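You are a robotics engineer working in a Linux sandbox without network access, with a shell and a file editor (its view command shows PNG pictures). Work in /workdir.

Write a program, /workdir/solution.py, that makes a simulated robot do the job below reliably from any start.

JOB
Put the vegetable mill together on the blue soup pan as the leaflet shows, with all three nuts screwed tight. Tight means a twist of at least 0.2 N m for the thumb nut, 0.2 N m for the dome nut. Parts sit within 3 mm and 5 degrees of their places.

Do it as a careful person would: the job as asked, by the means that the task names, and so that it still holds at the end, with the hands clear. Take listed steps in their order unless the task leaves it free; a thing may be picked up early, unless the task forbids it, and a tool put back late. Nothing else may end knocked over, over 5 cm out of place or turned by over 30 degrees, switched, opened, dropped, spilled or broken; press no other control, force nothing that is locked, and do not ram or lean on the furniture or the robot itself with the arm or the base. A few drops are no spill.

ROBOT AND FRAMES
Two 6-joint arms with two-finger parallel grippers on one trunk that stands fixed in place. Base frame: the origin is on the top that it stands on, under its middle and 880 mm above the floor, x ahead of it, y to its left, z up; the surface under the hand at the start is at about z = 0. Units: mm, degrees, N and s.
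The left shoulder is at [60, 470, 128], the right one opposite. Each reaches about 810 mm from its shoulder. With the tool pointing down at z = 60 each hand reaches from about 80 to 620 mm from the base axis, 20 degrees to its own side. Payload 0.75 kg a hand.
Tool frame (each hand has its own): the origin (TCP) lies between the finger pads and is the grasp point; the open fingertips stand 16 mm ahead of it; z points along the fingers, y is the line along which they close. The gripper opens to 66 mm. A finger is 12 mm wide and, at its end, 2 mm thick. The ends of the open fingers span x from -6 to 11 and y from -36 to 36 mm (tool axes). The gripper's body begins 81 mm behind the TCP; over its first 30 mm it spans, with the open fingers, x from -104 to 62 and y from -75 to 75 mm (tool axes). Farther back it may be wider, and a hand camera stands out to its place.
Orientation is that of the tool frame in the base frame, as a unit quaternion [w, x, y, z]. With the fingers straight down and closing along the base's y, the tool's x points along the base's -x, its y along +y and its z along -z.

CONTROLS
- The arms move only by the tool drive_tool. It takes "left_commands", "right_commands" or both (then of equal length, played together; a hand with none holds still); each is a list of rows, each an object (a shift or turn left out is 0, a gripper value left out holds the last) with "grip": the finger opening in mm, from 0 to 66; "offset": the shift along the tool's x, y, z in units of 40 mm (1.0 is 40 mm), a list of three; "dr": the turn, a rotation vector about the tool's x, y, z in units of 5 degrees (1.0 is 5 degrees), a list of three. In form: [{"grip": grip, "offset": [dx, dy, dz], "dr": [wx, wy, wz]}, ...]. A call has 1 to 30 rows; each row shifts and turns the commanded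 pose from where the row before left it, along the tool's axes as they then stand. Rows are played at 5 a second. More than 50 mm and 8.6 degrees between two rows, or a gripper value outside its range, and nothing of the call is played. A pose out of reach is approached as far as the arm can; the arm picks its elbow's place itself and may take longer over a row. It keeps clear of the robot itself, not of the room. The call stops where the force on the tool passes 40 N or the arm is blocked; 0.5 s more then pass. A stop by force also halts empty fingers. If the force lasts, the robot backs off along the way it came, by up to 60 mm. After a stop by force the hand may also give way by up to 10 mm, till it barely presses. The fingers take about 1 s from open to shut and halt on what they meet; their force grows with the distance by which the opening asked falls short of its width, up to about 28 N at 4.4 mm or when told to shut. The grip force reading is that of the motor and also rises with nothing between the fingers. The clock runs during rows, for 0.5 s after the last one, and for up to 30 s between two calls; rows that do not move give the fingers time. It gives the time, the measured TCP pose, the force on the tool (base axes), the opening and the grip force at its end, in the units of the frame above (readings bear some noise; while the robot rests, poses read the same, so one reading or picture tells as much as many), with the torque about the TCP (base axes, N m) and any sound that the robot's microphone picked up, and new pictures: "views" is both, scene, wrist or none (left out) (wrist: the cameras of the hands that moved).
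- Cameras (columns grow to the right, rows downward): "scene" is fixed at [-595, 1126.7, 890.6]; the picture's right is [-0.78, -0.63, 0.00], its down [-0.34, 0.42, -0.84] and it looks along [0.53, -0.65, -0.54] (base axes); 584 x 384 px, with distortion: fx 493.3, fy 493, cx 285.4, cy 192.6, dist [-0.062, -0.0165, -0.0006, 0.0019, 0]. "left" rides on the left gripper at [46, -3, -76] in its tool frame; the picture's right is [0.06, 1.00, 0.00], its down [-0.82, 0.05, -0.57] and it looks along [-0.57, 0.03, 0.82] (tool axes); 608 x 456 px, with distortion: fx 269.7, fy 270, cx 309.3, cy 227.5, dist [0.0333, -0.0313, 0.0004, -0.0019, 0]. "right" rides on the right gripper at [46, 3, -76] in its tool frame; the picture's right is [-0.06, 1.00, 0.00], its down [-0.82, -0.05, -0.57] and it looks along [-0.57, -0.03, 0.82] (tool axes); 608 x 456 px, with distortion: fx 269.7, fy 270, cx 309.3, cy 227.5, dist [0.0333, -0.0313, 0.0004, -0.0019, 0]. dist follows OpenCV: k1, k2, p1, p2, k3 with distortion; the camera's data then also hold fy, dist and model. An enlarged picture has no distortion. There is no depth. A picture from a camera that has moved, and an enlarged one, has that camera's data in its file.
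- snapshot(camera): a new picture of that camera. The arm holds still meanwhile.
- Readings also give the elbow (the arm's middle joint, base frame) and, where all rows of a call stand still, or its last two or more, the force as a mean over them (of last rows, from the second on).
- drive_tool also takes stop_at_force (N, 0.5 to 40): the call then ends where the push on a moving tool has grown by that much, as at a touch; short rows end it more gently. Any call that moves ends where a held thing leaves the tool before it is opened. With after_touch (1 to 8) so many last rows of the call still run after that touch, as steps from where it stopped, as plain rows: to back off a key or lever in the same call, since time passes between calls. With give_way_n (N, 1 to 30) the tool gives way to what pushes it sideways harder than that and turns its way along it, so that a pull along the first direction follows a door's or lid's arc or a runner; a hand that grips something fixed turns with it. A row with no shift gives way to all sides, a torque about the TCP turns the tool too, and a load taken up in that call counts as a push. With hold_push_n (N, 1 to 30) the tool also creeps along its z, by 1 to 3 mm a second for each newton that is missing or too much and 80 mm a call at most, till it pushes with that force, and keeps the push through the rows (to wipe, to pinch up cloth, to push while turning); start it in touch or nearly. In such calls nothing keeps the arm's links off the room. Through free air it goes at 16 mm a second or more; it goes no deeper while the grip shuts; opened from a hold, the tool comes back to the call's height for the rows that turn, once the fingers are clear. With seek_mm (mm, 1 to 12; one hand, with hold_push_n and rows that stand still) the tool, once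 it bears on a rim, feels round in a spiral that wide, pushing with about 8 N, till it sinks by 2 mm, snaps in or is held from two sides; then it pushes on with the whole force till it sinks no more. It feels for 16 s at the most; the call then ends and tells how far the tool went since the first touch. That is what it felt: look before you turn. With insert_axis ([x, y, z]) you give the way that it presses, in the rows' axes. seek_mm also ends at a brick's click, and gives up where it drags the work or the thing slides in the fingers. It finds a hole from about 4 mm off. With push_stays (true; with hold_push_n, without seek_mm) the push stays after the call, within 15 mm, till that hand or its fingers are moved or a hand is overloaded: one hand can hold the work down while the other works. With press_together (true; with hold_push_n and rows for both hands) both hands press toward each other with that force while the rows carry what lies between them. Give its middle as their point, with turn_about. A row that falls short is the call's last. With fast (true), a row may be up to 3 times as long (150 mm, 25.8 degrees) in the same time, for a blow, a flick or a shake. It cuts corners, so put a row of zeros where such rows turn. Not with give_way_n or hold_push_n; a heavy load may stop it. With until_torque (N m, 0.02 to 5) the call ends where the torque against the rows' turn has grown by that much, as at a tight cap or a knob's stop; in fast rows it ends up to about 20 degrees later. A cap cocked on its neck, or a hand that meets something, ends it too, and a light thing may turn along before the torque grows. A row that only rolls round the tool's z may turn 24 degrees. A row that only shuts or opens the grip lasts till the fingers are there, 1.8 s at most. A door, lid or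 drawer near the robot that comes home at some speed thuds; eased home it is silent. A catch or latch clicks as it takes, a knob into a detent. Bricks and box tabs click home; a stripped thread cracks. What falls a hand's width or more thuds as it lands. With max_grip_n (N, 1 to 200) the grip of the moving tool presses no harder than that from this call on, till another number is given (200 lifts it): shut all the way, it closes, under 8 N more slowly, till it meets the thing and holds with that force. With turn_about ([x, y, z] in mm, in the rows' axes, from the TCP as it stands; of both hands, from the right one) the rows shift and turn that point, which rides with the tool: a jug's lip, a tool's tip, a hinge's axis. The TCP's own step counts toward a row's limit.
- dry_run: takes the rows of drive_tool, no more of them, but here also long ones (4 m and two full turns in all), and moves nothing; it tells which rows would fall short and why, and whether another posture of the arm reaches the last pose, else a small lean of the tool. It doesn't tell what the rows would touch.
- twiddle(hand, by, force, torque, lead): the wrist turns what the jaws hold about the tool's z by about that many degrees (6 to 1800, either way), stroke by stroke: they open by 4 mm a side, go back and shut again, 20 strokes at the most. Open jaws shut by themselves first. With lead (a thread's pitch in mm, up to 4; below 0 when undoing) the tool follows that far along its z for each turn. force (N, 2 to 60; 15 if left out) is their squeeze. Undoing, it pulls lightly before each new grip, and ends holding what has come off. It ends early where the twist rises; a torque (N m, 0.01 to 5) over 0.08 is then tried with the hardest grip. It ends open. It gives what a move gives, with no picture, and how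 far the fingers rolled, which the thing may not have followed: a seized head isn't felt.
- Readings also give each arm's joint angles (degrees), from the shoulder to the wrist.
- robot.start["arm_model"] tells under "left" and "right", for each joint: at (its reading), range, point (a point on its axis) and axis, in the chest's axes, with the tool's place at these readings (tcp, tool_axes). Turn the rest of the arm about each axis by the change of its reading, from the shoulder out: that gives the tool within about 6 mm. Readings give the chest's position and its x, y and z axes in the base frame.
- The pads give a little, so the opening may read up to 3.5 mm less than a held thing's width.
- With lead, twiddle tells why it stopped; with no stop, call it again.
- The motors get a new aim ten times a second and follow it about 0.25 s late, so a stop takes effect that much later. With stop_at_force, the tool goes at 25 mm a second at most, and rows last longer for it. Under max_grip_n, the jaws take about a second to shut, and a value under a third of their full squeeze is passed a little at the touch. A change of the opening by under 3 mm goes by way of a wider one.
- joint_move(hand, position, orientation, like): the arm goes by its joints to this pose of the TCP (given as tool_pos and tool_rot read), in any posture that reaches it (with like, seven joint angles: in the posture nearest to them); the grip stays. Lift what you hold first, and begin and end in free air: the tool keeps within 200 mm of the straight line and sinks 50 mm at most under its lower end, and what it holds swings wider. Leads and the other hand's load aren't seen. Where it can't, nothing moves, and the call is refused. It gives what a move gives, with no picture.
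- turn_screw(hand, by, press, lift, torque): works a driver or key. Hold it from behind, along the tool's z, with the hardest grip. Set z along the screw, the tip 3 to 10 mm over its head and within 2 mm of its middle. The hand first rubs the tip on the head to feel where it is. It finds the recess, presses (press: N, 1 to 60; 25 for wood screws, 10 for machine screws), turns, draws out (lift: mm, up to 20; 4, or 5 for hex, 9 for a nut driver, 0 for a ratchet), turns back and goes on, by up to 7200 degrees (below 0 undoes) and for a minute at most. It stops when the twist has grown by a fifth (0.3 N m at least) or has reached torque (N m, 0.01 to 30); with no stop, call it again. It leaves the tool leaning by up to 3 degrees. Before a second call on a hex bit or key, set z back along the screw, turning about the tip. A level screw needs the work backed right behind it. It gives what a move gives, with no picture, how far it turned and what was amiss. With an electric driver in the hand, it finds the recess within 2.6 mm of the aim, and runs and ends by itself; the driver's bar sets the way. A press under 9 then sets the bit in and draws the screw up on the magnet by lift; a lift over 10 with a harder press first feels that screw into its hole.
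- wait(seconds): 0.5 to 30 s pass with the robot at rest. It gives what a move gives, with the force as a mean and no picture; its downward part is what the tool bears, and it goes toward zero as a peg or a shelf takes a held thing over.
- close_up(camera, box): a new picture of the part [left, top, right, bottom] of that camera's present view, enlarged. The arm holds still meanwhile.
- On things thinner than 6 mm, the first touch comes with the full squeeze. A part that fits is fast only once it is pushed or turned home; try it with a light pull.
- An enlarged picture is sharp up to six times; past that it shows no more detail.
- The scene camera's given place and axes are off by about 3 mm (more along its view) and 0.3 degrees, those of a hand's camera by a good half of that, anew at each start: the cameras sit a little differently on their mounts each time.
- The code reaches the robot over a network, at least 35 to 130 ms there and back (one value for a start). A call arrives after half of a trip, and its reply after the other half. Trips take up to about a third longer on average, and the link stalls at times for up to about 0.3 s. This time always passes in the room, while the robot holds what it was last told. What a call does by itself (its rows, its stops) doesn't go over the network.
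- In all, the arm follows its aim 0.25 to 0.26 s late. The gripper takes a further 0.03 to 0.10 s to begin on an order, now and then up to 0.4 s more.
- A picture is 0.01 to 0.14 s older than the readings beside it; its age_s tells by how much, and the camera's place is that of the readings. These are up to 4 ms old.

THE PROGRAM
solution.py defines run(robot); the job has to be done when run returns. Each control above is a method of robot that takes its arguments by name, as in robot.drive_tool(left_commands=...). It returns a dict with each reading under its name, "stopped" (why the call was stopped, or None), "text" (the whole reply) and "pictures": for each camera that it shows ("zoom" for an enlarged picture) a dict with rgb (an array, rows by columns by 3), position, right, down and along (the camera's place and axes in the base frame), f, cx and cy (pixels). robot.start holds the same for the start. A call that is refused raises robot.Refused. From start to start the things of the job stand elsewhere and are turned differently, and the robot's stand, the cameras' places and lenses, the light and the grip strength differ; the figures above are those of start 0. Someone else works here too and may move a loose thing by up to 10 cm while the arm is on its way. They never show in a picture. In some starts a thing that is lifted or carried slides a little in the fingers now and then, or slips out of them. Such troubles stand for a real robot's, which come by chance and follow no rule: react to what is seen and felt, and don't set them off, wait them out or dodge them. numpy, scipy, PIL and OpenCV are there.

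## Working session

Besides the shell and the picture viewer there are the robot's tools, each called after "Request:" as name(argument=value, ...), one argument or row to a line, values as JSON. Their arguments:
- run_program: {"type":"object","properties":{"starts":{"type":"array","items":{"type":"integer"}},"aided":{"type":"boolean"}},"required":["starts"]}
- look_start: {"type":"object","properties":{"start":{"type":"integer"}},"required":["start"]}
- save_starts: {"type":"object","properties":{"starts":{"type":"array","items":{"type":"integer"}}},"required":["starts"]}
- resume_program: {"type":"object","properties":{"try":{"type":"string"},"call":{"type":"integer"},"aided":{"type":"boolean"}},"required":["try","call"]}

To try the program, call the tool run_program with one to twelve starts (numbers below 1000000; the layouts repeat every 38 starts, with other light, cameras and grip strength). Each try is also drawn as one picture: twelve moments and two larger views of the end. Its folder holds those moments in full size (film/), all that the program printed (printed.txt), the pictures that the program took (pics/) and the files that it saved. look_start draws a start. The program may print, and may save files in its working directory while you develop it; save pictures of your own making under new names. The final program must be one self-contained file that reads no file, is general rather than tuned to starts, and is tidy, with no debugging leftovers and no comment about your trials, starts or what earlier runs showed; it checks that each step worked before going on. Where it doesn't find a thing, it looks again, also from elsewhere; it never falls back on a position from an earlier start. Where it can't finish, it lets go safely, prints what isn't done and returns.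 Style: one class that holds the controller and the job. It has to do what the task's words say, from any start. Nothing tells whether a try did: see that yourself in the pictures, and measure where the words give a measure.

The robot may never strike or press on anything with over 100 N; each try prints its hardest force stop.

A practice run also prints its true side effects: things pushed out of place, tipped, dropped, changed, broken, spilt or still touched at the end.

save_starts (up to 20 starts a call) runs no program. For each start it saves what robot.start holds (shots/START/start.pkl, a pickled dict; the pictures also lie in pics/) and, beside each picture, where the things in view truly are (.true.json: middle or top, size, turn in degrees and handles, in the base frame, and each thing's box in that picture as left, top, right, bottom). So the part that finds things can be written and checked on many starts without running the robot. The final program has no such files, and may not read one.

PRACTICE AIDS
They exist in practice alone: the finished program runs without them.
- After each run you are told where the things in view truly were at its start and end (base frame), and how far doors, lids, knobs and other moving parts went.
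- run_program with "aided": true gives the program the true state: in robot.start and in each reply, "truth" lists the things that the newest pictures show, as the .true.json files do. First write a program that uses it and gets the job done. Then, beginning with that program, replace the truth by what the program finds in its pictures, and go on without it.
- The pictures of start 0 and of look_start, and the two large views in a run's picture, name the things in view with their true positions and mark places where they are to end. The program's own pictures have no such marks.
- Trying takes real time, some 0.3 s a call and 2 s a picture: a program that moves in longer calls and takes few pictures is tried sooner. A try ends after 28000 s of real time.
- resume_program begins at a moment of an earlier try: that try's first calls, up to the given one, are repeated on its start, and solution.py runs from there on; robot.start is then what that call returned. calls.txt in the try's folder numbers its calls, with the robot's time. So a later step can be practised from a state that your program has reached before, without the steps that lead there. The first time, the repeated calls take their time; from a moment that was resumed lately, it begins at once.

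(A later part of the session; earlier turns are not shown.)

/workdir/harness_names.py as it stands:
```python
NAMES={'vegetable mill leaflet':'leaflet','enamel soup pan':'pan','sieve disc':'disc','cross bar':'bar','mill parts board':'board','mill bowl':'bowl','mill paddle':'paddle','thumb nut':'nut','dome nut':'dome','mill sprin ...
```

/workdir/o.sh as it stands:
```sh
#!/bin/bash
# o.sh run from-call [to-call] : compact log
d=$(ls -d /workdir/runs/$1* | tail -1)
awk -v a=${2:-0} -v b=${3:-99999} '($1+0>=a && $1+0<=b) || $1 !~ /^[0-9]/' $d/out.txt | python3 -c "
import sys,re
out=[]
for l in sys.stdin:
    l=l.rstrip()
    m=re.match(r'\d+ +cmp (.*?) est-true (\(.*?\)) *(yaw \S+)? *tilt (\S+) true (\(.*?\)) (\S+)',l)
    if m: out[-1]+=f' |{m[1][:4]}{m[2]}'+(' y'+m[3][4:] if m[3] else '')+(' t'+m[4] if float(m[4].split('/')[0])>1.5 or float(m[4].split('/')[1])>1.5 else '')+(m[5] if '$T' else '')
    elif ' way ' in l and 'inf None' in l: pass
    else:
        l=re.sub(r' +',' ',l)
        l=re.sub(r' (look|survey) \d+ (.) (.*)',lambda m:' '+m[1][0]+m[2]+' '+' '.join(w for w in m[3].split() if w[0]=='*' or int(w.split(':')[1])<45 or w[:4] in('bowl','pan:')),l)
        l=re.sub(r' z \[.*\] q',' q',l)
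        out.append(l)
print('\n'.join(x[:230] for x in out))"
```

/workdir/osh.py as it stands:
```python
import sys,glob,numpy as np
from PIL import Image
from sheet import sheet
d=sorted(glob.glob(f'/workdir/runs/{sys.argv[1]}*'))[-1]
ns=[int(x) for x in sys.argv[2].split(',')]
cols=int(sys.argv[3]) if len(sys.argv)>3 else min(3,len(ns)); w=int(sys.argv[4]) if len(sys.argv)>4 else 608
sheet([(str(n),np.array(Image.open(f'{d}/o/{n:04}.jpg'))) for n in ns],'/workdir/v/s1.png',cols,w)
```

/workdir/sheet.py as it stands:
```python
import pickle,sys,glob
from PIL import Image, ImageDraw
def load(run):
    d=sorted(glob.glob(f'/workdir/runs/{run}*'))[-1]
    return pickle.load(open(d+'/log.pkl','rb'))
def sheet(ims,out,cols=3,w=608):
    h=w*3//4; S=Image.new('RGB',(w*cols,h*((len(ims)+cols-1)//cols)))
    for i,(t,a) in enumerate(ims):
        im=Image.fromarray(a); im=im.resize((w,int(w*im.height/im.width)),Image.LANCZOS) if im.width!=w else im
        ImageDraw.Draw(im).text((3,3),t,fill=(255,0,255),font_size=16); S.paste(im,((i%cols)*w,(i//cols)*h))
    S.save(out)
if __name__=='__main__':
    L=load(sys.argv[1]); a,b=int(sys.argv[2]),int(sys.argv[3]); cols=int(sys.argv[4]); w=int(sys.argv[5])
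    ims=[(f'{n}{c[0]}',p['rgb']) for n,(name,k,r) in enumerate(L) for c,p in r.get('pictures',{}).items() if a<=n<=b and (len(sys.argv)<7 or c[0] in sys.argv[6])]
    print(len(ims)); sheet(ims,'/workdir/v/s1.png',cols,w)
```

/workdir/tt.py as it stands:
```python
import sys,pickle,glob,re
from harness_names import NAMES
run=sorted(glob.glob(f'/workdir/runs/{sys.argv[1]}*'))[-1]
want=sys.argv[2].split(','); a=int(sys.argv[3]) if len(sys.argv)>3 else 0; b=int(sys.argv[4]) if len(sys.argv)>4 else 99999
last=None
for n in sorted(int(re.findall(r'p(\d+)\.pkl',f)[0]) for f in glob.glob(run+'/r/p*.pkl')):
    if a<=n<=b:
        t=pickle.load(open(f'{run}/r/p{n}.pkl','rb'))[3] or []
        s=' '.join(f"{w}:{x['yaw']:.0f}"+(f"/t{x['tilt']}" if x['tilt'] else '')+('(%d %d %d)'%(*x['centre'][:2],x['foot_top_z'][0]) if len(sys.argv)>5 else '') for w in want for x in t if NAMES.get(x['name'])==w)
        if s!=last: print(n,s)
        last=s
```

```bash
cd /workdir; ls runs/038_start12/o | head -40 | tr '\n' ' '; python3 osh.py 038_start12 6,27,33,47,60,64 3 600
```

```text
0006.jpg 0007.jpg 0008.jpg 0009.jpg 0010.jpg 0011.jpg 0014.jpg 0015.jpg 0016.jpg 0019.jpg 0020.jpg 0021.jpg 0022.jpg 0023.jpg 0027.jpg 0028.jpg 0029.jpg 0030.jpg 0033.jpg 0037.jpg 0038.jpg 0041.jpg 0042.jpg 0043.jpg 0047.jpg 0048.jpg 0049.jpg 0053.jpg 0056.jpg 0060.jpg 0061.jpg 0064.jpg 0065.jpg 0066.jpg 0067.jpg 0072.jpg 0075.jpg 0078.jpg 0080.jpg 0082.jpg 
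```

View /workdir/v/s1.png

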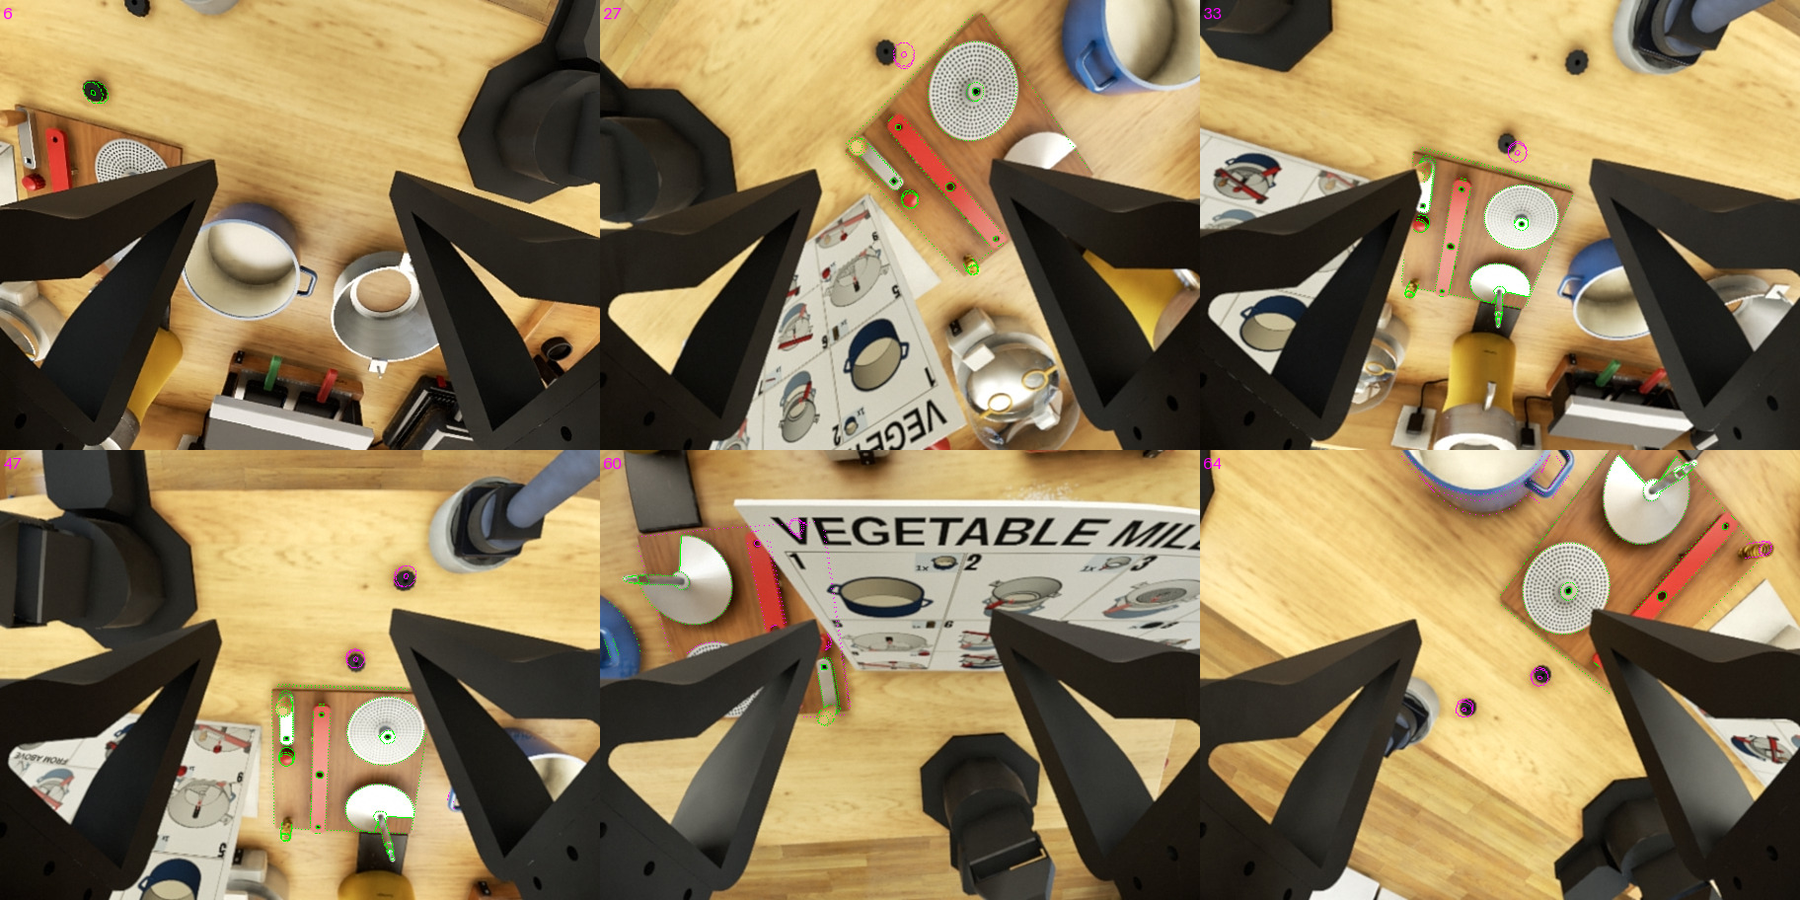

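```bash
cd /workdir; cat src/c_vision.py; cat rp.py
```

```text
# ---------------------------------------------------------------- pictures

def camera_pose(picture):
    u, _, v = np.linalg.svd(np.array([picture['right'], picture['down'], picture['along']], float).T)
    return frame(picture['position'], u @ v)


def view_of(picture, hand, opening):
    """A picture with its lens, made ready for finding edges."""
    rgb = picture['rgb'].astype(np.float32)
    return SimpleNamespace(
        hand=hand, rgb=rgb, size=np.array(rgb.shape[1::-1]), smooth=cv2.GaussianBlur(np.sqrt(rgb + 12) * 22, (0, 0), .7),
        focal=np.array([picture['f'], picture.get('fy', picture['f'])]), centre=np.array([picture['cx'], picture['cy']]),
        lens=picture.get('dist', np.zeros(5)), fingers=fingers(opening), fields={}, colours=None, fits={})


def pixels(view, points):
    """Where points, given in the camera's axes, lie in the picture."""
    depth = np.maximum(points[..., 2], 1)
    x, y = points[..., 0] / depth, points[..., 1] / depth
    square, (k1, k2, p1, p2, k3) = np.minimum(x * x + y * y, 2.4), view.lens
    gain = 1 + square * (k1 + square * (k2 + square * k3))
    return view.centre + view.focal * np.stack([x * gain + 2 * p1 * x * y + p2 * (square + 2 * x * x),
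                                                y * gain + 2 * p2 * x * y + p1 * (square + 2 * y * y)], -1)


def in_picture(view, points):
    spots = pixels(view, points)
    return (points[..., 2] > 20) & (spots > 4).all(-1) & (spots < view.size - 5).all(-1)


def edge_field(view, blur):
    """The direction of the picture's edges, as a blurred field of doubled angles."""
    if blur not in view.fields:
        gx, gy = cv2.Sobel(view.smooth, -1, 1, 0, scale=1 / 8), cv2.Sobel(view.smooth, -1, 0, 1, scale=1 / 8)
        xx, yy, xy = (gx * gx).sum(2), (gy * gy).sum(2), (gx * gy).sum(2)
        view.fields[blur] = cv2.GaussianBlur(np.dstack([xx - yy, 2 * xy]) / (xx + yy + 100)[..., None], (0, 0), blur)
    return view.fields[blur]


def edges_across(view, spots, normals, reach, count=5):
    """Offsets and strengths (0 to 1) of the strongest edges along each normal."""
    offsets = np.arange(-reach - 2, reach + 2.1, .5)
    profile = 0
    for aside in (-1.5, 0, 1.5):
        grid = ((spots + aside * normals[:, ::-1] * [-1, 1])[:, None] + offsets[:, None] * normals[:, None]).astype('f4')
        profile += cv2.remap(view.smooth, grid, None, cv2.INTER_CUBIC, borderMode=cv2.BORDER_REPLICATE) / 3
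    slope = norm(profile[:, 2:] - profile[:, :-2], axis=2)
    a, b, c = slope[:, :-2], slope[:, 1:-1], slope[:, 2:]
    peaks = np.where((b > a) & (b >= c), b * b / (b * b + 64), 0)
    places = offsets[2:-2] + .25 * (a - c) / np.minimum(a - 2 * b + c, -1e-6)
    best = np.argsort(-peaks, 1)[:, :count]
    return np.take_along_axis(places, best, 1), np.take_along_axis(peaks, best, 1)


def fit_outline(view, pose, covariance, outline, rng):
    """Lay a thing's outline on the picture's edges, from its expected pose in the camera's axes.

    The search runs over steps in units of the prior: at random first, then by weighted least squares. It gives
    the share of the outline that lies on edges, and what the picture tells of the pose in information form."""
    values, vectors = np.linalg.eigh(covariance)
    unit = vectors * np.sqrt(np.maximum(values, 1e-12))

    def sampled(guess, most):
        there = pose @ step(unit @ guess)
        samples = outline(there)
        samples = samples[rng.permutation(len(samples))[:most]]
        if len(samples) < 10:
            return None
        points, spots = samples[:, :3], pixels(view, carry(there, samples[:, :3]))
        flow = np.stack([(pixels(view, carry(there, points + .05 * axis)) - spots) / .05 for axis in np.eye(3)], -1)
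        normals = np.einsum('nij,nj->ni', flow, samples[:, 3:])[:, ::-1] * [1, -1]
        normals /= norm(normals, axis=1, keepdims=True) + 1e-9
        turn, half = step(unit @ guess)[:3, :3], step(unit @ guess / 2)[:3, :3]
        flow = np.concatenate([flow @ turn.T, np.cross(points[:, None], flow) @ half.T], 2) @ unit
        return SimpleNamespace(spots=spots, normals=normals, across=np.einsum('ni,nij->nj', normals, flow),
                               slack=np.hypot(.6, .2 * view.focal[0] / carry(there, points)[:, 2]), guess=guess)

    def scatter(count, size):
        return rng.normal(size=(count, 6)) @ np.linalg.cholesky(inv(4 * np.eye(6) + 4 * motion / size ** 2)).T

    def climb(guesses, score, sizes):
        for size in sizes:
            best = guesses[np.argsort(.01 * (guesses ** 2).sum(1) - score(guesses, size))[:30]]
            guesses = np.vstack([best, best[rng.integers(0, 30, 450)] + scatter(450, 1.3 * size)])
        return guesses[0]

    def on_field(guesses, size):
        spots = np.rint(s.spots + (guesses @ s.across.T)[..., None] * s.normals).astype(int).clip(0, view.size - 1)
        doubled = np.c_[s.normals[:, 0] ** 2 - s.normals[:, 1] ** 2, 2 * s.normals.prod(1)]
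        return (edge_field(view, size)[spots[..., 1], spots[..., 0]] * doubled).sum(2).mean(1) * 2 * size

    def on_edges(guesses, size):
        grid = np.arange(-reach - 3, reach + 3.1, .25)
        table = (strengths[..., None] * np.exp(-((offsets[..., None] - grid) / size) ** 2 / 2)).max(1)
        cells = np.rint(((guesses - s.guess) @ s.across.T - grid[0]) * 4).astype(int).clip(0, len(grid) - 1)
        return table[np.arange(len(table)), cells].mean(1)

    if not (s := sampled(np.zeros(6), 220)):
        return None
    motion = 2 * s.across.T @ s.across / len(s.spots)
    width = np.sqrt(np.trace(motion))
    guesses = np.vstack([s.guess, 1.2 * rng.normal(size=(int(np.clip(200 * width, 1200, 5000)), 6))])
    if width > 4:
        sizes = [size for size in (8, 6, 6, 4, 4, 3, 3, 2, 2) if size < max(width / 1.5, 2.1)]
        if not (s := sampled(climb(guesses, on_field, sizes), 220)):
            return None
        guesses = np.vstack([s.guess, s.guess + scatter(1200, 6)])
    reach = int(np.clip(2.5 * width, 4, 9) + s.slack.mean())
    offsets, strengths = edges_across(view, s.spots, s.normals, reach)
    if not (s := sampled(climb(guesses, on_edges, s.slack.mean() * np.array([2, 1.6, 1.3, 1, 1, 1])), 1000)):
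        return None
    offsets, strengths = edges_across(view, s.spots, s.normals, int(3 * s.slack.mean() + 2), 4)
    guess = change = s.guess * 0
    for _ in range(8):
        guess = guess + 1.3 * change
        misses = offsets - (s.across @ guess)[:, None]
        hits = strengths * np.exp(-(misses / s.slack[:, None]) ** 2 / 2)
        weights = hits / (hits.sum(1, keepdims=True) + .15) / s.slack[:, None] ** 2 * min(2, 6 / np.sqrt(len(hits)))
        information, pull = (s.across.T * weights.sum(1)) @ s.across, s.across.T @ (weights * misses).sum(1)
        change = np.linalg.solve(information + np.eye(6), pull - s.guess - guess)
    guess, back = s.guess + guess, inv(unit)
    return SimpleNamespace(information=back.T @ information @ back, vector=back.T @ (pull + information @ guess),
                           quality=hits.max(1).mean(), count=len(hits), surprise=norm(guess), width=width)


def colour_maps(view, mask):
    """How far each pixel is of each colour, from -1 to 1, and 0 where the fingers hide the view."""
    red, green, blue = np.log(cv2.GaussianBlur(view.rgb, (0, 0), 1) + 8).transpose(2, 0, 1)
    light = np.log(view.rgb.mean(2) + 8)
    grain = np.sqrt(cv2.GaussianBlur((light - cv2.GaussianBlur(light, (0, 0), 2)) ** 2, (0, 0), 2.5))
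    cool = (.28 - red + blue) / .16
    brown = red - 1.3 * green
    wood = np.median(brown[(cool < 0) & (mask > 0)]) if ((cool < 0) & (mask > 0)).any() else 0
    maps = {'red': (red - green - .7 * (green - blue) - .2) / .15,
            'blue': cv2.dilate((blue - red - .04) / .16, np.ones((5, 5))),
            'grey': np.minimum(np.minimum(cool, (red - blue + .35) / .1), (green - 4.4) / .2),
            'black': np.minimum(cool + .5, (5.05 - red) / .25), 'brown': (brown - wood - .08) / .08,
            'brass': (green - blue - .5 * (red - green) - .42) / .15, 'dotted': (grain - .05) / .03}
    return {'any': mask, **{name: np.clip(values, -1, 1) * mask for name, values in maps.items()}}


def dots(xs, ys, z):
    return np.array([(x, y, z) for x in np.atleast_1d(xs) for y in np.atleast_1d(ys)], float)


def circle(radius, z, count=16, **more):
    return ring(radius, z, count, **more)[:, :3]


def looks(turns, agrees, *cues, period=360, size=20, rest=(.5, .5)):
    """How a thing is told by colour. Each cue names a colour, points that have it and points that do not; the
    worst cue has to reach agrees. rest says by how much (mm, degrees) it may be off lying flat on what bears it."""
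    return SimpleNamespace(yaws=np.arange(turns) * period / turns, agrees=agrees, cues=cues, period=period, size=size,
                           rest=rest)


def blade(radius, z, count=16):
    return circle(radius, z, count, span=(-95, -355), rise=20)


LOOKS = {
    'disc': looks(1, .6, ('grey', circle(53, 3), circle(68, 3)), ('dotted', circle(36, 3), ()), size=55, rest=(3, 3)),
    'pan': looks(30, .45, ('blue', circle(85, 85, 24), circle(70, 85)), ('grey', circle(72, 85), circle(102, 85)),
                 *[('blue', dots(s * 109, (-14, 0, 14), 69), dots(s * 105, (-38, 38), 69)) for s in BOTH],
                 period=180, size=85, rest=(.2, .15)),
    'bowl': looks(60, .45, ('grey', circle(89, 64), np.vstack([circle(108, 70, 6, span=(a, a + 140)) for a in (20, 200)])),
                  ('grey', dots((-116, 116), (-7, 7), 74), dots((-116, 116), (-25, 25), 74)),
                  ('red', dots(0, (-175, -160, -145, -130, -120), 72), dots((-24, 24), (-170, -130), 72)), size=95),
    'bar': looks(45, .5, ('red', dots(range(-90, 91, 20), 0, 8), dots(range(-90, 91, 30), (-22, 22), 8)),
                 *[('red', dots(s * 116, (-6, 6), 8), dots(s * 132, (-6, 6), 8)) for s in BOTH],
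                 period=180, size=60, rest=(10, 2)),
    'board': looks(45, .25, *[('brown', *(dots(range(-120, 121, 30), s * y, 9) for y in (116, 137))) for s in BOTH],
                   ('brown', *(dots((-x, x), range(-110, 111, 44), 9) for x in (128, 149))),
                   period=180, size=125, rest=(.3, .2)),
    'paddle': looks(36, .45, ('grey', blade(48, 4), blade(65, 4)), ('dotted', (), blade(36, 4, 8)),
                    ('grey', np.r_[dots(-10, (-30, -45), 4), dots((30, 45), 10, 24)], circle(40, 12, 4, span=(-70, -20))),
                    size=50, rest=(3, 5)),
    'leaflet': looks(72, .45, *[('grey', inside @ PAGE.T, outside @ PAGE.T) for inside, outside in (
        (dots(range(-198, 0, 22), 14, 0), dots(range(-198, 0, 22), -14, 0)),
        (dots(-199, range(15, 200, 30), 0), dots(-226, range(15, 200, 30), 0)),
        (dots(-199, (15, 30), 0), dots(-226, (5, 20), 0)),
        (dots(range(-180, 0, 40), (70, 140), 0), dots(range(-180, 0, 40), -45, 0)))], size=60, rest=(1, .5)),
    'crank': looks(36, .7, ('grey', dots((10, 20, 30, 40), (-4, 4), 10), dots((0, 15, 30, 45), (-20, 20), 8)),
                   ('grey', dots((-8, 48), (-4, 4), 10), np.r_[dots(-22, (-4, 4), 8), dots(KNOB, 0, 30), dots(KNOB, 0, 46)]),
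                   size=25, rest=(1, 2)),
    'dome': looks(1, .75, ('red', circle(6, 18, 6), ()), ('red', (), circle(23, 10, 12))),
    'spring': looks(1, .65, ('brass', np.vstack([circle(4, z, 4) for z in (12, 22, 32)]), circle(24, 20, 12))),
    'nut 1': looks(1, .8, ('black', circle(8, 15, 6), ()), ('black', (), circle(22, 10, 12))),
}
LOOKS['nut 2'] = LOOKS['nut 1']


def proposals(view, eye, look, height):
    """The poses, standing at that height, at which the picture's colours suit the look best."""
    cell = 3 if look.size < 80 else 5
    half, rim = 460 // cell, 2 + int(max(norm(p[:2]) for cue in look.cues for p in (*cue[1], *cue[2])) / cell)
    axis = np.arange(-half - rim, half + rim + 1) * cell
    ground = np.stack(np.meshgrid(axis + eye[0, 3], axis + eye[1, 3], [0.], indexing='ij'), -1)[:, :, 0]
    levels, layers = {}, {}

    def layer(colour, z):
        if z not in levels:
            points = carry(inv(eye), ground + [0, 0, z])
            near = (points[..., 2] > 20) & (norm(points, axis=2) < min(680, 1.9 * (eye[2, 3] - z)))
            levels[z] = np.where(near[..., None], pixels(view, points), -9).astype('f4')
        if (colour, z) not in layers:
            layers[colour, z] = cv2.remap(view.colours[colour], levels[z], None, cv2.INTER_LINEAR)
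        return layers[colour, z]

    def mean(colour, points, yaw):
        total = np.zeros((2 * half + 1,) * 2, 'f4')
        for x, y, z in carry(upright(yaw=yaw), points):
            i, j = rim + round(x / cell), rim + round(y / cell)
            total += layer(colour, height + 6 * round(z / 6))[i:i + 2 * half + 1, j:j + 2 * half + 1]
        return total / len(points)

    found = []
    for yaw in look.yaws:
        cues = np.array([np.mean([sign * mean(colour, points, yaw) for sign, points in zip(BOTH, sets) if len(points)], 0)
                         for colour, *sets in look.cues])
        score = cv2.GaussianBlur((cues.min(0) + cues.mean(0)) / 2, (0, 0), .7)
        for i, j in np.argwhere((score == cv2.dilate(score, np.ones((9, 9)))) & (cues.min(0) > .12) & (score > .2)):
            found.append((score[i, j], *ground[rim + i, rim + j, :2], yaw))
    kept = []
    for score, x, y, yaw in sorted(found, reverse=True):
        if all(np.hypot(x - u, y - v) > look.size or abs(wrapped(yaw - w, look.period)) > 50 for _, u, v, w in kept):
            kept.append((score, x, y, yaw))
    return [(score, upright(x, y, height, yaw)) for score, x, y, yaw in kept[:20]]


"""offline replay of one look: m=load(run,n) ; m.again()"""
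import os; os.environ['OMP_NUM_THREADS']='1'
import sys,glob,pickle,build
exec(build.source()); OPT={}
exec(open('/workdir/harness.py').read()); cv2.setNumThreads(1)
class Replay:
    class Refused(Exception): pass
    def __init__(s,d,n): s.d,s.n=d,n
    def get(s,n):
        f=f'{s.d}/r/p{n}.pkl'
        if not os.path.exists(f): return None
        c,k,P,t=pickle.load(open(f,'rb')); return c,k,{'pictures':{c:{**p,'rgb':cv2.imdecode(p['rgb'],1)} for c,p in P.items()},**({'truth':t} if t else {})}
    def snapshot(s,camera): s.now=s.get(s.n)[2]; return s.now
    def close_up(s,camera,box):
        n=s.n+1
        while (g:=s.get(n)) and g[0]=='close_up':
            if np.abs(np.array(g[1]['box'])-box).max()<20: return g[2]
            n+=1
        p=s.now['pictures'][camera]; v=view_of(p,camera,66); k=608/(box[2]-box[0]); K=np.r_[np.c_[np.diag(v.focal),v.centre],[[0,0,1]]]
        c=(v.centre-box[:2]+.5)*k-.5; N=np.array([[p['f']*k,0,c[0]],[0,p['f']*k,c[1]],[0,0,1]])
        m=cv2.initUndistortRectifyMap(K,np.array(v.lens,float),None,N,(608,456),cv2.CV_32FC1)
        q={x:p[x] for x in('position','right','down','along')}; q.update(rgb=cv2.remap(p['rgb'],*m,cv2.INTER_CUBIC),f=p['f']*k,cx=c[0],cy=c[1]); return {'pictures':{'zoom':q}}
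def rundir(run): return sorted(glob.glob(f'/workdir/runs/{run}*'))[-1]
def marks(run): return sorted(int(os.path.basename(f)[:-4])+1 for f in glob.glob(rundir(run)+'/r/[0-9]*.pkl'))
def load(run,n,cls=None):
    d=rundir(run); cls=cls or Dev; m=cls.__new__(cls); m.__dict__.update(pickle.load(open(f'{d}/r/{n-1}.pkl','rb')))
    os.makedirs('/tmp/rp/o',exist_ok=True); os.makedirs('/tmp/rp/r',exist_ok=True); os.chdir('/tmp/rp'); m.robot=Replay(d,n); m.out=sys.stdout; m.bad=[]; m.t0=0
    m.again=lambda: getattr(m,m.job[0])(*m.job[1],**m.job[2]); m.mark=lambda *a:None
    return m
class Loud(Dev):
    def fit(s,view,name,least=10):
        P,J=s.sighting(view.hand,name); sd=np.sqrt(np.diag(J@s.covariance@J.T)); q=Dev.fit(s,view,name,least)
        print('      fit',name,'%.2f'%q,'sd',G6(sd),'moved',G6(gap(P,s.sighting(view.hand,name)[0]))); return q
    def agreement(s,view,name):
        a=Dev.agreement(s,view,name); print('      agree',name,'%.2f'%a); return a
if __name__=='__main__':
    for n in sys.argv[2].split(','):
        print(load(sys.argv[1],int(n),Loud if len(sys.argv)>3 else Dev).again())
```

```bash
cd /workdir; ./o.sh 038_start1/ 0 0 >/dev/null 2>&1; sed -i 's#ls -d /workdir/runs/$1\* | tail -1#ls -d /workdir/runs/$1 2>/dev/null || ls -d /workdir/runs/$1* | tail -1#' o.sh; sed -i "s#^def rundir(run): return #def rundir(run): return f'/workdir/runs/{run}' if os.path.isdir(f'/workdir/runs/{run}') else #" rp.py; sed -i "s#^run=sorted(glob.glob(f'/workdir/runs/{sys.argv\[1\]}\*'))\[-1\]#run=(glob.glob(f'/workdir/runs/{sys.argv[1]}') or sorted(glob.glob(f'/workdir/runs/{sys.argv[1]}*')))[-1]#" tt.py; cat osh.py | head -8; ./o.sh 038_start1 0 470 | grep -v " settle \| route \| way " | cut -c1-170
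```

```text
import sys,glob,numpy as np
from PIL import Image
from sheet import sheet
d=sorted(glob.glob(f'/workdir/runs/{sys.argv[1]}*'))[-1]
ns=[int(x) for x in sys.argv[2].split(',')]
cols=int(sys.argv[3]) if len(sys.argv)>3 else min(3,len(ns)); w=int(sys.argv[4]) if len(sys.argv)>4 else 608
sheet([(str(n),np.array(Image.open(f'{d}/o/{n:04}.jpg'))) for n in ns],'/workdir/v/s1.png',cols,w)
0 STEP get_bearings try 0 clock 0 cpu 0
11 sl disc:0 pan:25 bowl:17 bar:0 padd:15 leaf:23 *nut1:120 *nut2:117
11 sl cran:0
11 sl dome:22
11 sl spri:29
11 sl *nut1:0
11 sl *nut2:0 |nut (9.9 -5.8 2.6) |nut (12.7 -6.4 4.5)
17 sl *disc:118 *pan:97 bowl:21 bar:0 *boar:80 padd:8 leaf:0 *dome:104
17 sl cran:10
17 sl *dome:0
17 sl spri:0 |disc(4.1 -4.5 -0.5) |pan(-0.3 -3.6 0.0) y1 |boar(-0.2 -3.6 -0.1) y1 |dome(5.5 -2.1 0.1)
23 sr bowl:14 *bar:108 *padd:104 *leaf:92 *cran:104
23 sr *cran:0
23 sr spri:0 |bar(6.7 10.1 -5.7) y2 t3.0/0 |padd(2.3 11.5 -4.4) y2 |leaf(15.3 7.8 -0.1) y1 |cran(6.7 7.4 -1.2) y2 t2.5/0
27 sr pan:65 boar:21 bowl:11 *spri:104
27 sr *spri:0 |spri(2.3 5.4 -0.5)
31 sr pan:66 boar:0 bowl:16
31 sr spri:0
36 sl pan:77 *bowl:107 |bowl(-11.0 5.3 -0.3) y2
36 STEP bring_pan_near try 0 clock 52 cpu 13
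36 STEP install bowl try 0 clock 52 cpu 15
39 ll *bowl:75 |bowl(-8.9 4.7 -0.4) y2
41 ll *bowl:75 |bowl(-8.6 4.8 -0.4) y2
43 ll *bowl:77 |bowl(-8.5 4.9 -0.4) y2
49 closed bowl 2.2
51 ll *bowl:76 |bowl(-10.1 5.2 2.3) y3
51 INHAND bowl (4.1 2.6 -2.1 0.1 -0.0 0.0)
53 ll *pan:79 *bowl:67 |bowl(-0.0 4.8 1.3) y3 |pan(-2.2 4.0 0.1) y1
55 ll *bowl:66 *pan:79 |bowl(-1.1 3.4 0.3) y4 |pan(-2.2 4.0 0.1) y1
57 ll *bowl:70 *pan:82 |bowl(-1.4 3.6 0.4) y4 |pan(-2.1 4.0 0.1) y1
70 SINK (0.1 0.3 -0.6 -0.1 0.1 0.1) 15.1/-3 12.6/-1 9.3/-1 8.2/0 2.9/-1 2.1/-3 0.2/-2 -0.6/7
71 ll *bowl:72 |bowl(-2.1 3.9 0.2) y4
75 ll *bowl:67 boar:0 |bowl(-1.4 5.3 0.2) y3
75 seated bowl True (1.6 -0.6 0.0 0.1 -0.0 -1.1)
75 STEP install disc try 0 clock 90 cpu 17
78 ll *disc:76 |disc(3.3 3.2 0.5)
80 ll *disc:109 |disc(6.1 4.1 -0.4)
80 TROUBLE the disc has moved @ ['install', 'pick', 'pick', 'reach']
82 STEP install disc try 1 clock 102 cpu 20
85 ll *disc:71 |disc(5.0 3.1 -0.3)
87 ll *disc:68 |disc(4.8 2.9 -0.2)
89 ll *disc:72 boar:0 |disc(4.8 3.1 -0.1)
93 closed disc 21.1
95 ll *disc:62 |disc(3.5 3.7 0.8)
95 INHAND disc (0.2 0.5 -2.1 0.6 0.2 -0.1)
98 ll *disc:74 *bowl:72 boar:42 |disc(1.1 2.1 1.0) |bowl(0.5 2.4 0.2) y2
100 ll *disc:82 *bowl:93 |disc(0.9 2.2 1.5) |bowl(0.5 2.4 0.2) y2
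102 ll *disc:83 *bowl:92 |disc(0.3 2.3 1.6) |bowl(0.5 2.4 0.2) y2
110 SINK (-0.5 -0.6 0.2 0.3 0.1 -0.1) 8.5/3 6.1/3 3.2/2 0.5/5 0.2/8 0.1/1
111 ll *disc:75 bowl:60 |disc(0.0 2.2 1.1)
115 ll bowl:74 *disc:78 |disc(-0.1 2.4 0.3)
115 seated disc True (0.4 1.2 0.1 -0.1 -0.0 0.0)
115 STEP install paddle try 0 clock 137 cpu 24
118 ll *padd:50 boar:42 |padd(24.7 12.8 25.7) y-1 t25.6/30
118 TROUBLE the paddle has moved @ ['install', 'pick', 'pick', 'reach']
118 STEP install paddle try 1 clock 145 cpu 25
121 ll *padd:80 |padd(25.7 15.4 33.9) y1 t30.1/30
123 ll *padd:76 |padd(25.7 15.5 33.9) y1 t30.2/30
125 ll *padd:78 |padd(25.6 15.5 33.8) y1 t30.2/30
131 closed paddle 10.0
133 ll *padd:79 bar:0 boar:0 |padd(25.0 15.1 35.2) y0 t30.0/30
133 INHAND paddle (-3.9 1.2 -5.2 0.2 -0.3 -2.4)
136 ll *padd:73 *bowl:58 |padd(0.5 4.6 3.0) y1 t1.4/2 |bowl(-1.0 3.1 0.2) y1
138 ll *padd:79 *bowl:69 |padd(-0.9 3.7 -0.0) y1 |bowl(-1.1 3.3 0.1) y1
140 ll *padd:79 *bowl:78 |padd(-0.7 4.4 -0.1) y1 |bowl(-1.2 3.4 0.2) y1
152 SINK (0.6 0.3 -0.6 0.0 0.1 -0.1) 14.0/3 13.0/2 10.9/1 8.4/1 5.7/2 1.2/2 -0.5/2 -0.6/10
153 ll *padd:80 bowl:76 |padd(-1.2 3.8 -0.9) y1
157 ll bowl:70 *padd:70 |padd(-1.7 3.3 -0.2) y1
157 seated paddle True (0.2 -0.3 -0.2 -0.5 -0.1 -0.2)
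157 STEP install spring try 0 clock 189 cpu 29
161 lr *spri:66 boar:11 |spri(5.9 4.6 -0.9)
163 lr *spri:66 boar:22 |spri(6.3 4.3 -1.1)
165 lr *spri:67 boar:21 |spri(6.3 4.1 -1.1)
167 closed spring 16.5
169 lr *spri:68 bar:22 |spri(5.7 2.6 -2.3) t2.2/1
169 INHAND spring (-0.6 -1.5 2.7 -0.5 -2.3 -0.2)
171 lr boar:43 *spri:68 |spri(7.1 1.5 1.4) t2.6/5
174 lr *spri:69 boar:0 |spri(6.2 2.3 0.9) t0.3/7
181 SINK (-0.2 0.9 0.5 0.1 0.0 -0.2) 6.5/3 3.6/2 0.6/8 0.4/12 0.5/2
182 lr *spri:66 |spri(5.9 2.4 0.8) t0.2/7
186 lr *spri:71 pan:56 boar:36 |spri(7.9 4.2 -0.6)
190 ll *spri:67 |spri(5.2 -0.4 -3.0) t2.8/0
192 ll *spri:75 |spri(5.2 -0.8 -3.1) t2.8/0
194 ll *spri:70 |spri(5.1 -1.0 -3.2) t2.9/0
200 closed spring 16.5
202 ll *spri:69 |spri(4.9 -3.1 -4.6) t3.1/0
202 INHAND spring (-3.0 -1.1 0.5 -0.4 0.5 0.1)
204 ll bowl:76 *padd:73 *spri:72 |spri(1.5 2.3 -6.2) t1.3/4 |padd(-0.3 5.2 -0.2) y1
208 ll bowl:77 *padd:75 cran:0 *spri:75
208 ll *spri:70 *padd:83 |spri(3.1 3.8 -6.6) t1.0/3 |padd(-0.4 5.3 -0.3) y1
220 SINK (-0.5 0.6 56.2 -0.2 0.1 0.1) 73.0/3 69.3/4 66.7/3 64.3/1 62.1/4 57.6/3 57.1/4 56.9/11 56.4/9
221 ll bowl:73 *spri:71 |spri(2.2 3.6 -6.5)
221 TROUBLE the spring does not go home @ ['install', 'place']
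222 STEP install spring try 1 clock 263 cpu 36
224 ll bowl:76 *padd:69 boar:44 *spri:71 |spri(3.9 3.1 -7.4) |padd(-1.1 4.7 -0.3) y1
228 ll bowl:77 *padd:67 *spri:73
228 ll *spri:76 *padd:80 |spri(3.9 2.1 -7.2) t0.3/2 |padd(-1.7 4.8 -0.4) y1
239 SINK (-0.5 1.2 67.3 0.1 0.2 0.2) 73.7/3 71.6/2 69.5/4 67.6/4 67.2/7 67.2/12
240 ll bowl:76 *spri:75 |spri(3.7 2.0 -7.7) t0.3/3
240 TROUBLE the spring does not go home @ ['install', 'place']
241 STEP install spring try 2 clock 276 cpu 37
243 ll bowl:74 *padd:71 *spri:77 |spri(4.5 1.5 -8.0) t1.4/4 |padd(-1.5 4.6 -0.4) y1
247 ll bowl:77 *padd:73 *spri:74
247 ll *spri:79 *padd:83 |spri(3.7 1.7 -9.0) t0.4/3 |padd(-1.7 4.7 -0.4) y1
258 SINK (-0.6 0.5 66.2 -0.3 -0.1 0.1) 74.1/3 71.1/4 69.5/4 68.2/4 66.3/5 66.1/11
259 ll bowl:75 boar:43 *spri:75 |spri(4.0 2.3 -8.3) t0.7/3
259 TROUBLE the spring does not go home @ ['install', 'place']
260 STEP install spring try 3 clock 290 cpu 38
262 ll bowl:74 *padd:73 boar:44 *spri:76 |spri(4.9 1.3 -9.5) t0.9/4 |padd(-1.0 4.6 -0.4) y1
266 ll bowl:78 *padd:73 *spri:74
266 ll *spri:80 *padd:83 |spri(3.9 1.4 -9.3) t0.5/3 |padd(-1.4 4.9 -0.4) y1
278 SINK (0.5 -0.3 65.5 -0.1 -0.0 -0.2) 75.2/2 73.0/2 70.8/3 69.3/3 66.2/3 65.9/13 65.8/12
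279 ll bowl:76 *spri:75 |spri(4.4 2.5 -8.5) t0.6/4
279 TROUBLE the spring does not go home @ ['install', 'place']
280 STEP install spring try 4 clock 304 cpu 39
282 ll bowl:77 *padd:69 *spri:77 |spri(5.1 1.9 -8.7) t0.5/3 |padd(-1.6 4.4 -0.4) y2
285 ll bowl:77 *padd:74 *spri:73
285 ll *spri:80 *padd:82 |spri(3.4 1.9 -7.5) t0.7/3 |padd(-1.5 4.5 -0.4) y2
294 SINK (-1.7 1.0 66.8 0.2 0.5 0.1) 73.8/3 70.9/3 70.7/4 66.5/9 66.3/14 66.3/1
295 ll bowl:71 *spri:76 |spri(4.0 1.8 -8.8) t1.0/2
295 TROUBLE the spring does not go home @ ['install', 'place']
296 STEP install spring try 5 clock 315 cpu 40
298 ll bowl:75 *padd:70 *spri:75 |spri(4.6 1.4 -8.5) t1.0/4 |padd(-1.4 4.2 -0.4) y2
301 ll bowl:77 *padd:72 *spri:74
301 ll *spri:78 *padd:82 |spri(3.9 1.8 -7.6) t0.9/3 |padd(-1.5 4.3 -0.4) y2
313 SINK (-0.9 0.4 66.3 0.0 -0.1 -0.1) 76.4/4 75.4/-4 72.6/4 70.3/2 67.8/3 66.0/4 66.0/6
314 ll bowl:73 *spri:73 |spri(3.9 2.1 -8.1) t0.3/3
314 TROUBLE the spring does not go home @ ['install', 'place']
315 STEP install spring try 6 clock 329 cpu 41
317 ll bowl:71 *padd:70 *spri:75 |spri(4.3 1.7 -8.8) t0.7/3 |padd(-1.5 4.2 -0.4) y2
320 ll bowl:77 *padd:72 *spri:72
320 ll *spri:78 *padd:82 |spri(3.9 1.5 -7.4) t0.5/3 |padd(-1.5 4.3 -0.3) y2
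352 SINK (0.9 -1.2 -3.1 0.0 0.4 0.1) 15.4/2 13.4/1 11.1/4 8.8/4 6.4/4 3.8/4 2.2/3 -0.4/5 -3.1/2
353 ll bowl:77 *spri:76 |spri(4.8 1.0 -8.6) t0.4/2
357 ll bowl:76 *spri:75 |spri(0.3 3.3 -2.9)
357 seated spring True (-0.6 -0.4 -2.4 -0.0 -0.6 -0.1)
357 STEP install bar try 0 clock 360 cpu 42
361 lr *bar:68 boar:0 |bar(7.6 5.2 0.1) y1
363 lr *bar:61 boar:39 |bar(7.5 5.2 0.1) y1
365 lr *bar:64 boar:37 |bar(7.4 5.2 0.1) y1
369 closed bar 0.0
369 TROUBLE the fingers missed the bar @ ['install', 'pick', 'pick', 'close_on', 'close_on']
371 STEP install bar try 1 clock 379 cpu 43
374 lr *bar:68 cran:37 boar:0 |bar(7.4 6.8 0.1) y1
376 lr *bar:66 boar:31 cran:43 |bar(7.4 6.8 0.1) y1
378 lr *bar:65 cran:34 boar:34 |bar(7.4 6.7 0.1) y1
384 closed bar 24.8
386 lr *bar:70 boar:0 |bar(7.3 4.3 -1.8) y1
386 INHAND bar (-1.3 -1.7 -1.1 0.2 -0.7 -0.0)
387 TEXT right joints allow a turn about the tool's z of: [130.0, -220.0] | heard: thud | stopped in row 8 (right hand): the held thing left the tool; the commanded pose 
387 TROUBLE stopped in row 8 (right hand): the held thing left the tool; the commanded pose is now the measured one @ ['install', 'place', 'travel', 'follow', 'command', 
388 STEP install bar try 2 clock 394 cpu 44
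391 sr pan:64 bowl:57 boar:32 *bar:112 |bar(7.9 4.3 -1.2) y1
394 lr *bar:66 boar:39 cran:0 |bar(7.7 4.3 -0.8) y1
396 lr *bar:65 boar:42 |bar(7.6 4.2 -0.8) y1
398 lr *bar:68 boar:35 |bar(7.6 4.2 -1.0) y1
400 closed bar 24.8
402 lr *bar:73 |bar(7.8 3.8 -2.2) y1
402 INHAND bar (1.3 -1.2 0.8 0.2 -0.7 0.2)
405 lr *bar:85 |bar(9.7 3.7 2.6) y1
408 lr *bar:79 |bar(8.6 3.9 3.3) y1
415 SINK (-0.0 1.1 1.7 -0.1 0.1 -0.1) 5.7/2 4.2/2 1.0/12 1.1/1
416 lr *bar:79 |bar(8.9 4.9 1.9) y1
420 lr *bar:82 |bar(9.0 4.7 0.8) y1
424 ll boar:44 *bar:87 |bar(3.7 0.3 -1.4) y1 t2.4/0
426 ll boar:43 *bar:85 |bar(3.6 0.3 -1.3) y1 t2.3/0
428 ll boar:33 *bar:87 |bar(3.6 0.4 -1.2) y1 t2.1/0
432 closed bar 25.1
434 ll *bar:84 |bar(3.9 1.6 2.2) y0 t2.7/2
434 INHAND bar (-0.1 0.0 -2.4 0.3 -0.4 0.1)
436 ll *bowl:60 *bar:82 |bar(0.3 4.7 2.1) y1 |bowl(2.1 4.0 0.3) y2
439 ll *bowl:64 *bar:83 leaf:0
439 ll *bar:87 *bowl:66 |bar(0.6 5.5 0.3) y2 |bowl(2.1 4.0 0.3) y2
460 SINK (0.3 -0.1 -0.5 -0.2 0.2 -0.1) 18.4/3 16.7/3 13.8/2 11.6/1 6.6/0 6.2/2 4.9/3 2.1/2 0.0/3
461 ll bowl:69 *bar:82 |bar(0.5 5.2 -0.2) y2
465 ll bowl:65 *bar:82 |bar(0.7 3.5 -0.0) y2
465 seated bar True (-1.2 1.1 -0.3 -0.0 -0.3 -0.2)
465 STEP fasten nut 1 try 0 clock 480 cpu 49
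468 ll *nut1:84 boar:37 |nut (7.3 0.9 -0.1)
470 ll *nut1:84 |nut (7.3 0.9 -0.2)
 bowl (1.2 0.0 2.6 1.3 0.3 0.1)
 disc (-0.3 0.7 -0.1 -0.3 0.1 0.8)
 paddle (-0.0 -0.3 -0.9 -0.4 1.3 -4.1)
 spring (-0.4 -0.2 -2.3 -0.0 -0.3 -0.1)
 bar (0.4 0.9 -0.3 1.4 -0.5 0.1)
 nut 1 (0.1 -0.1 -0.3 0.4 -0.2 4.8)
 nut 2 (0.0 -0.0 -0.2 -0.5 -0.3 -6.1)
 crank (-0.8 -0.4 0.6 0.4 -0.7 6.0)
 dome (0.2 -0.6 0.8 1.5 1.2 3.2)
```

```bash
cd /workdir; sed -i "s#^d=sorted(glob.glob(f'/workdir/runs/{sys.argv\[1\]}\*'))\[-1\]#d=(glob.glob(f'/workdir/runs/{sys.argv[1]}') or sorted(glob.glob(f'/workdir/runs/{sys.argv[1]}*')))[-1]#" osh.py; python3 tt.py 038_start1 disc,paddle 0 135 p; ./o.sh 038_start1 357 388 | grep "settle\|route"; python3 osh.py 038_start1 365,378,386,194,202,208 3 600
```

```text
6 disc:90(288 -30 9) paddle:90(432 -30 12)
78 disc:90(290 -30 9) paddle:90(432 -30 12)
80 disc:90(334 -35 9) paddle:90(432 -30 12)
95 disc:90(335 -35 53) paddle:92/t20(449 -26 3)
98 disc:-175/t1(333 176 166) paddle:97/t30(414 -49 -10)
100 disc:-175(332 180 115) paddle:97/t30(414 -49 -10)
102 disc:-175(331 180 91) paddle:97/t30(414 -49 -10)
111 disc:-175(331 179 76) paddle:97/t30(414 -49 -10)
133 disc:-175(331 179 76) paddle:96/t30(416 -52 28)
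358 route l (180 400 326) q (-34 -37 102 4 114 -32) 0.0s
359 route r (367 -128 89) q (47 22 85 0 76 46) 0.1s
368 settle 2 (-0.1 -0.3 0.8 0.1 0.0 -0.0)
372 route r (367 -129 89) q (48 22 85 0 76 46) 0.0s
383 settle 4 (1.7 0.2 1.7 0.3 -0.2 -0.1)
386 route r (118 60 53) q (84 39 63 -1 81 -36) 0.2s
```

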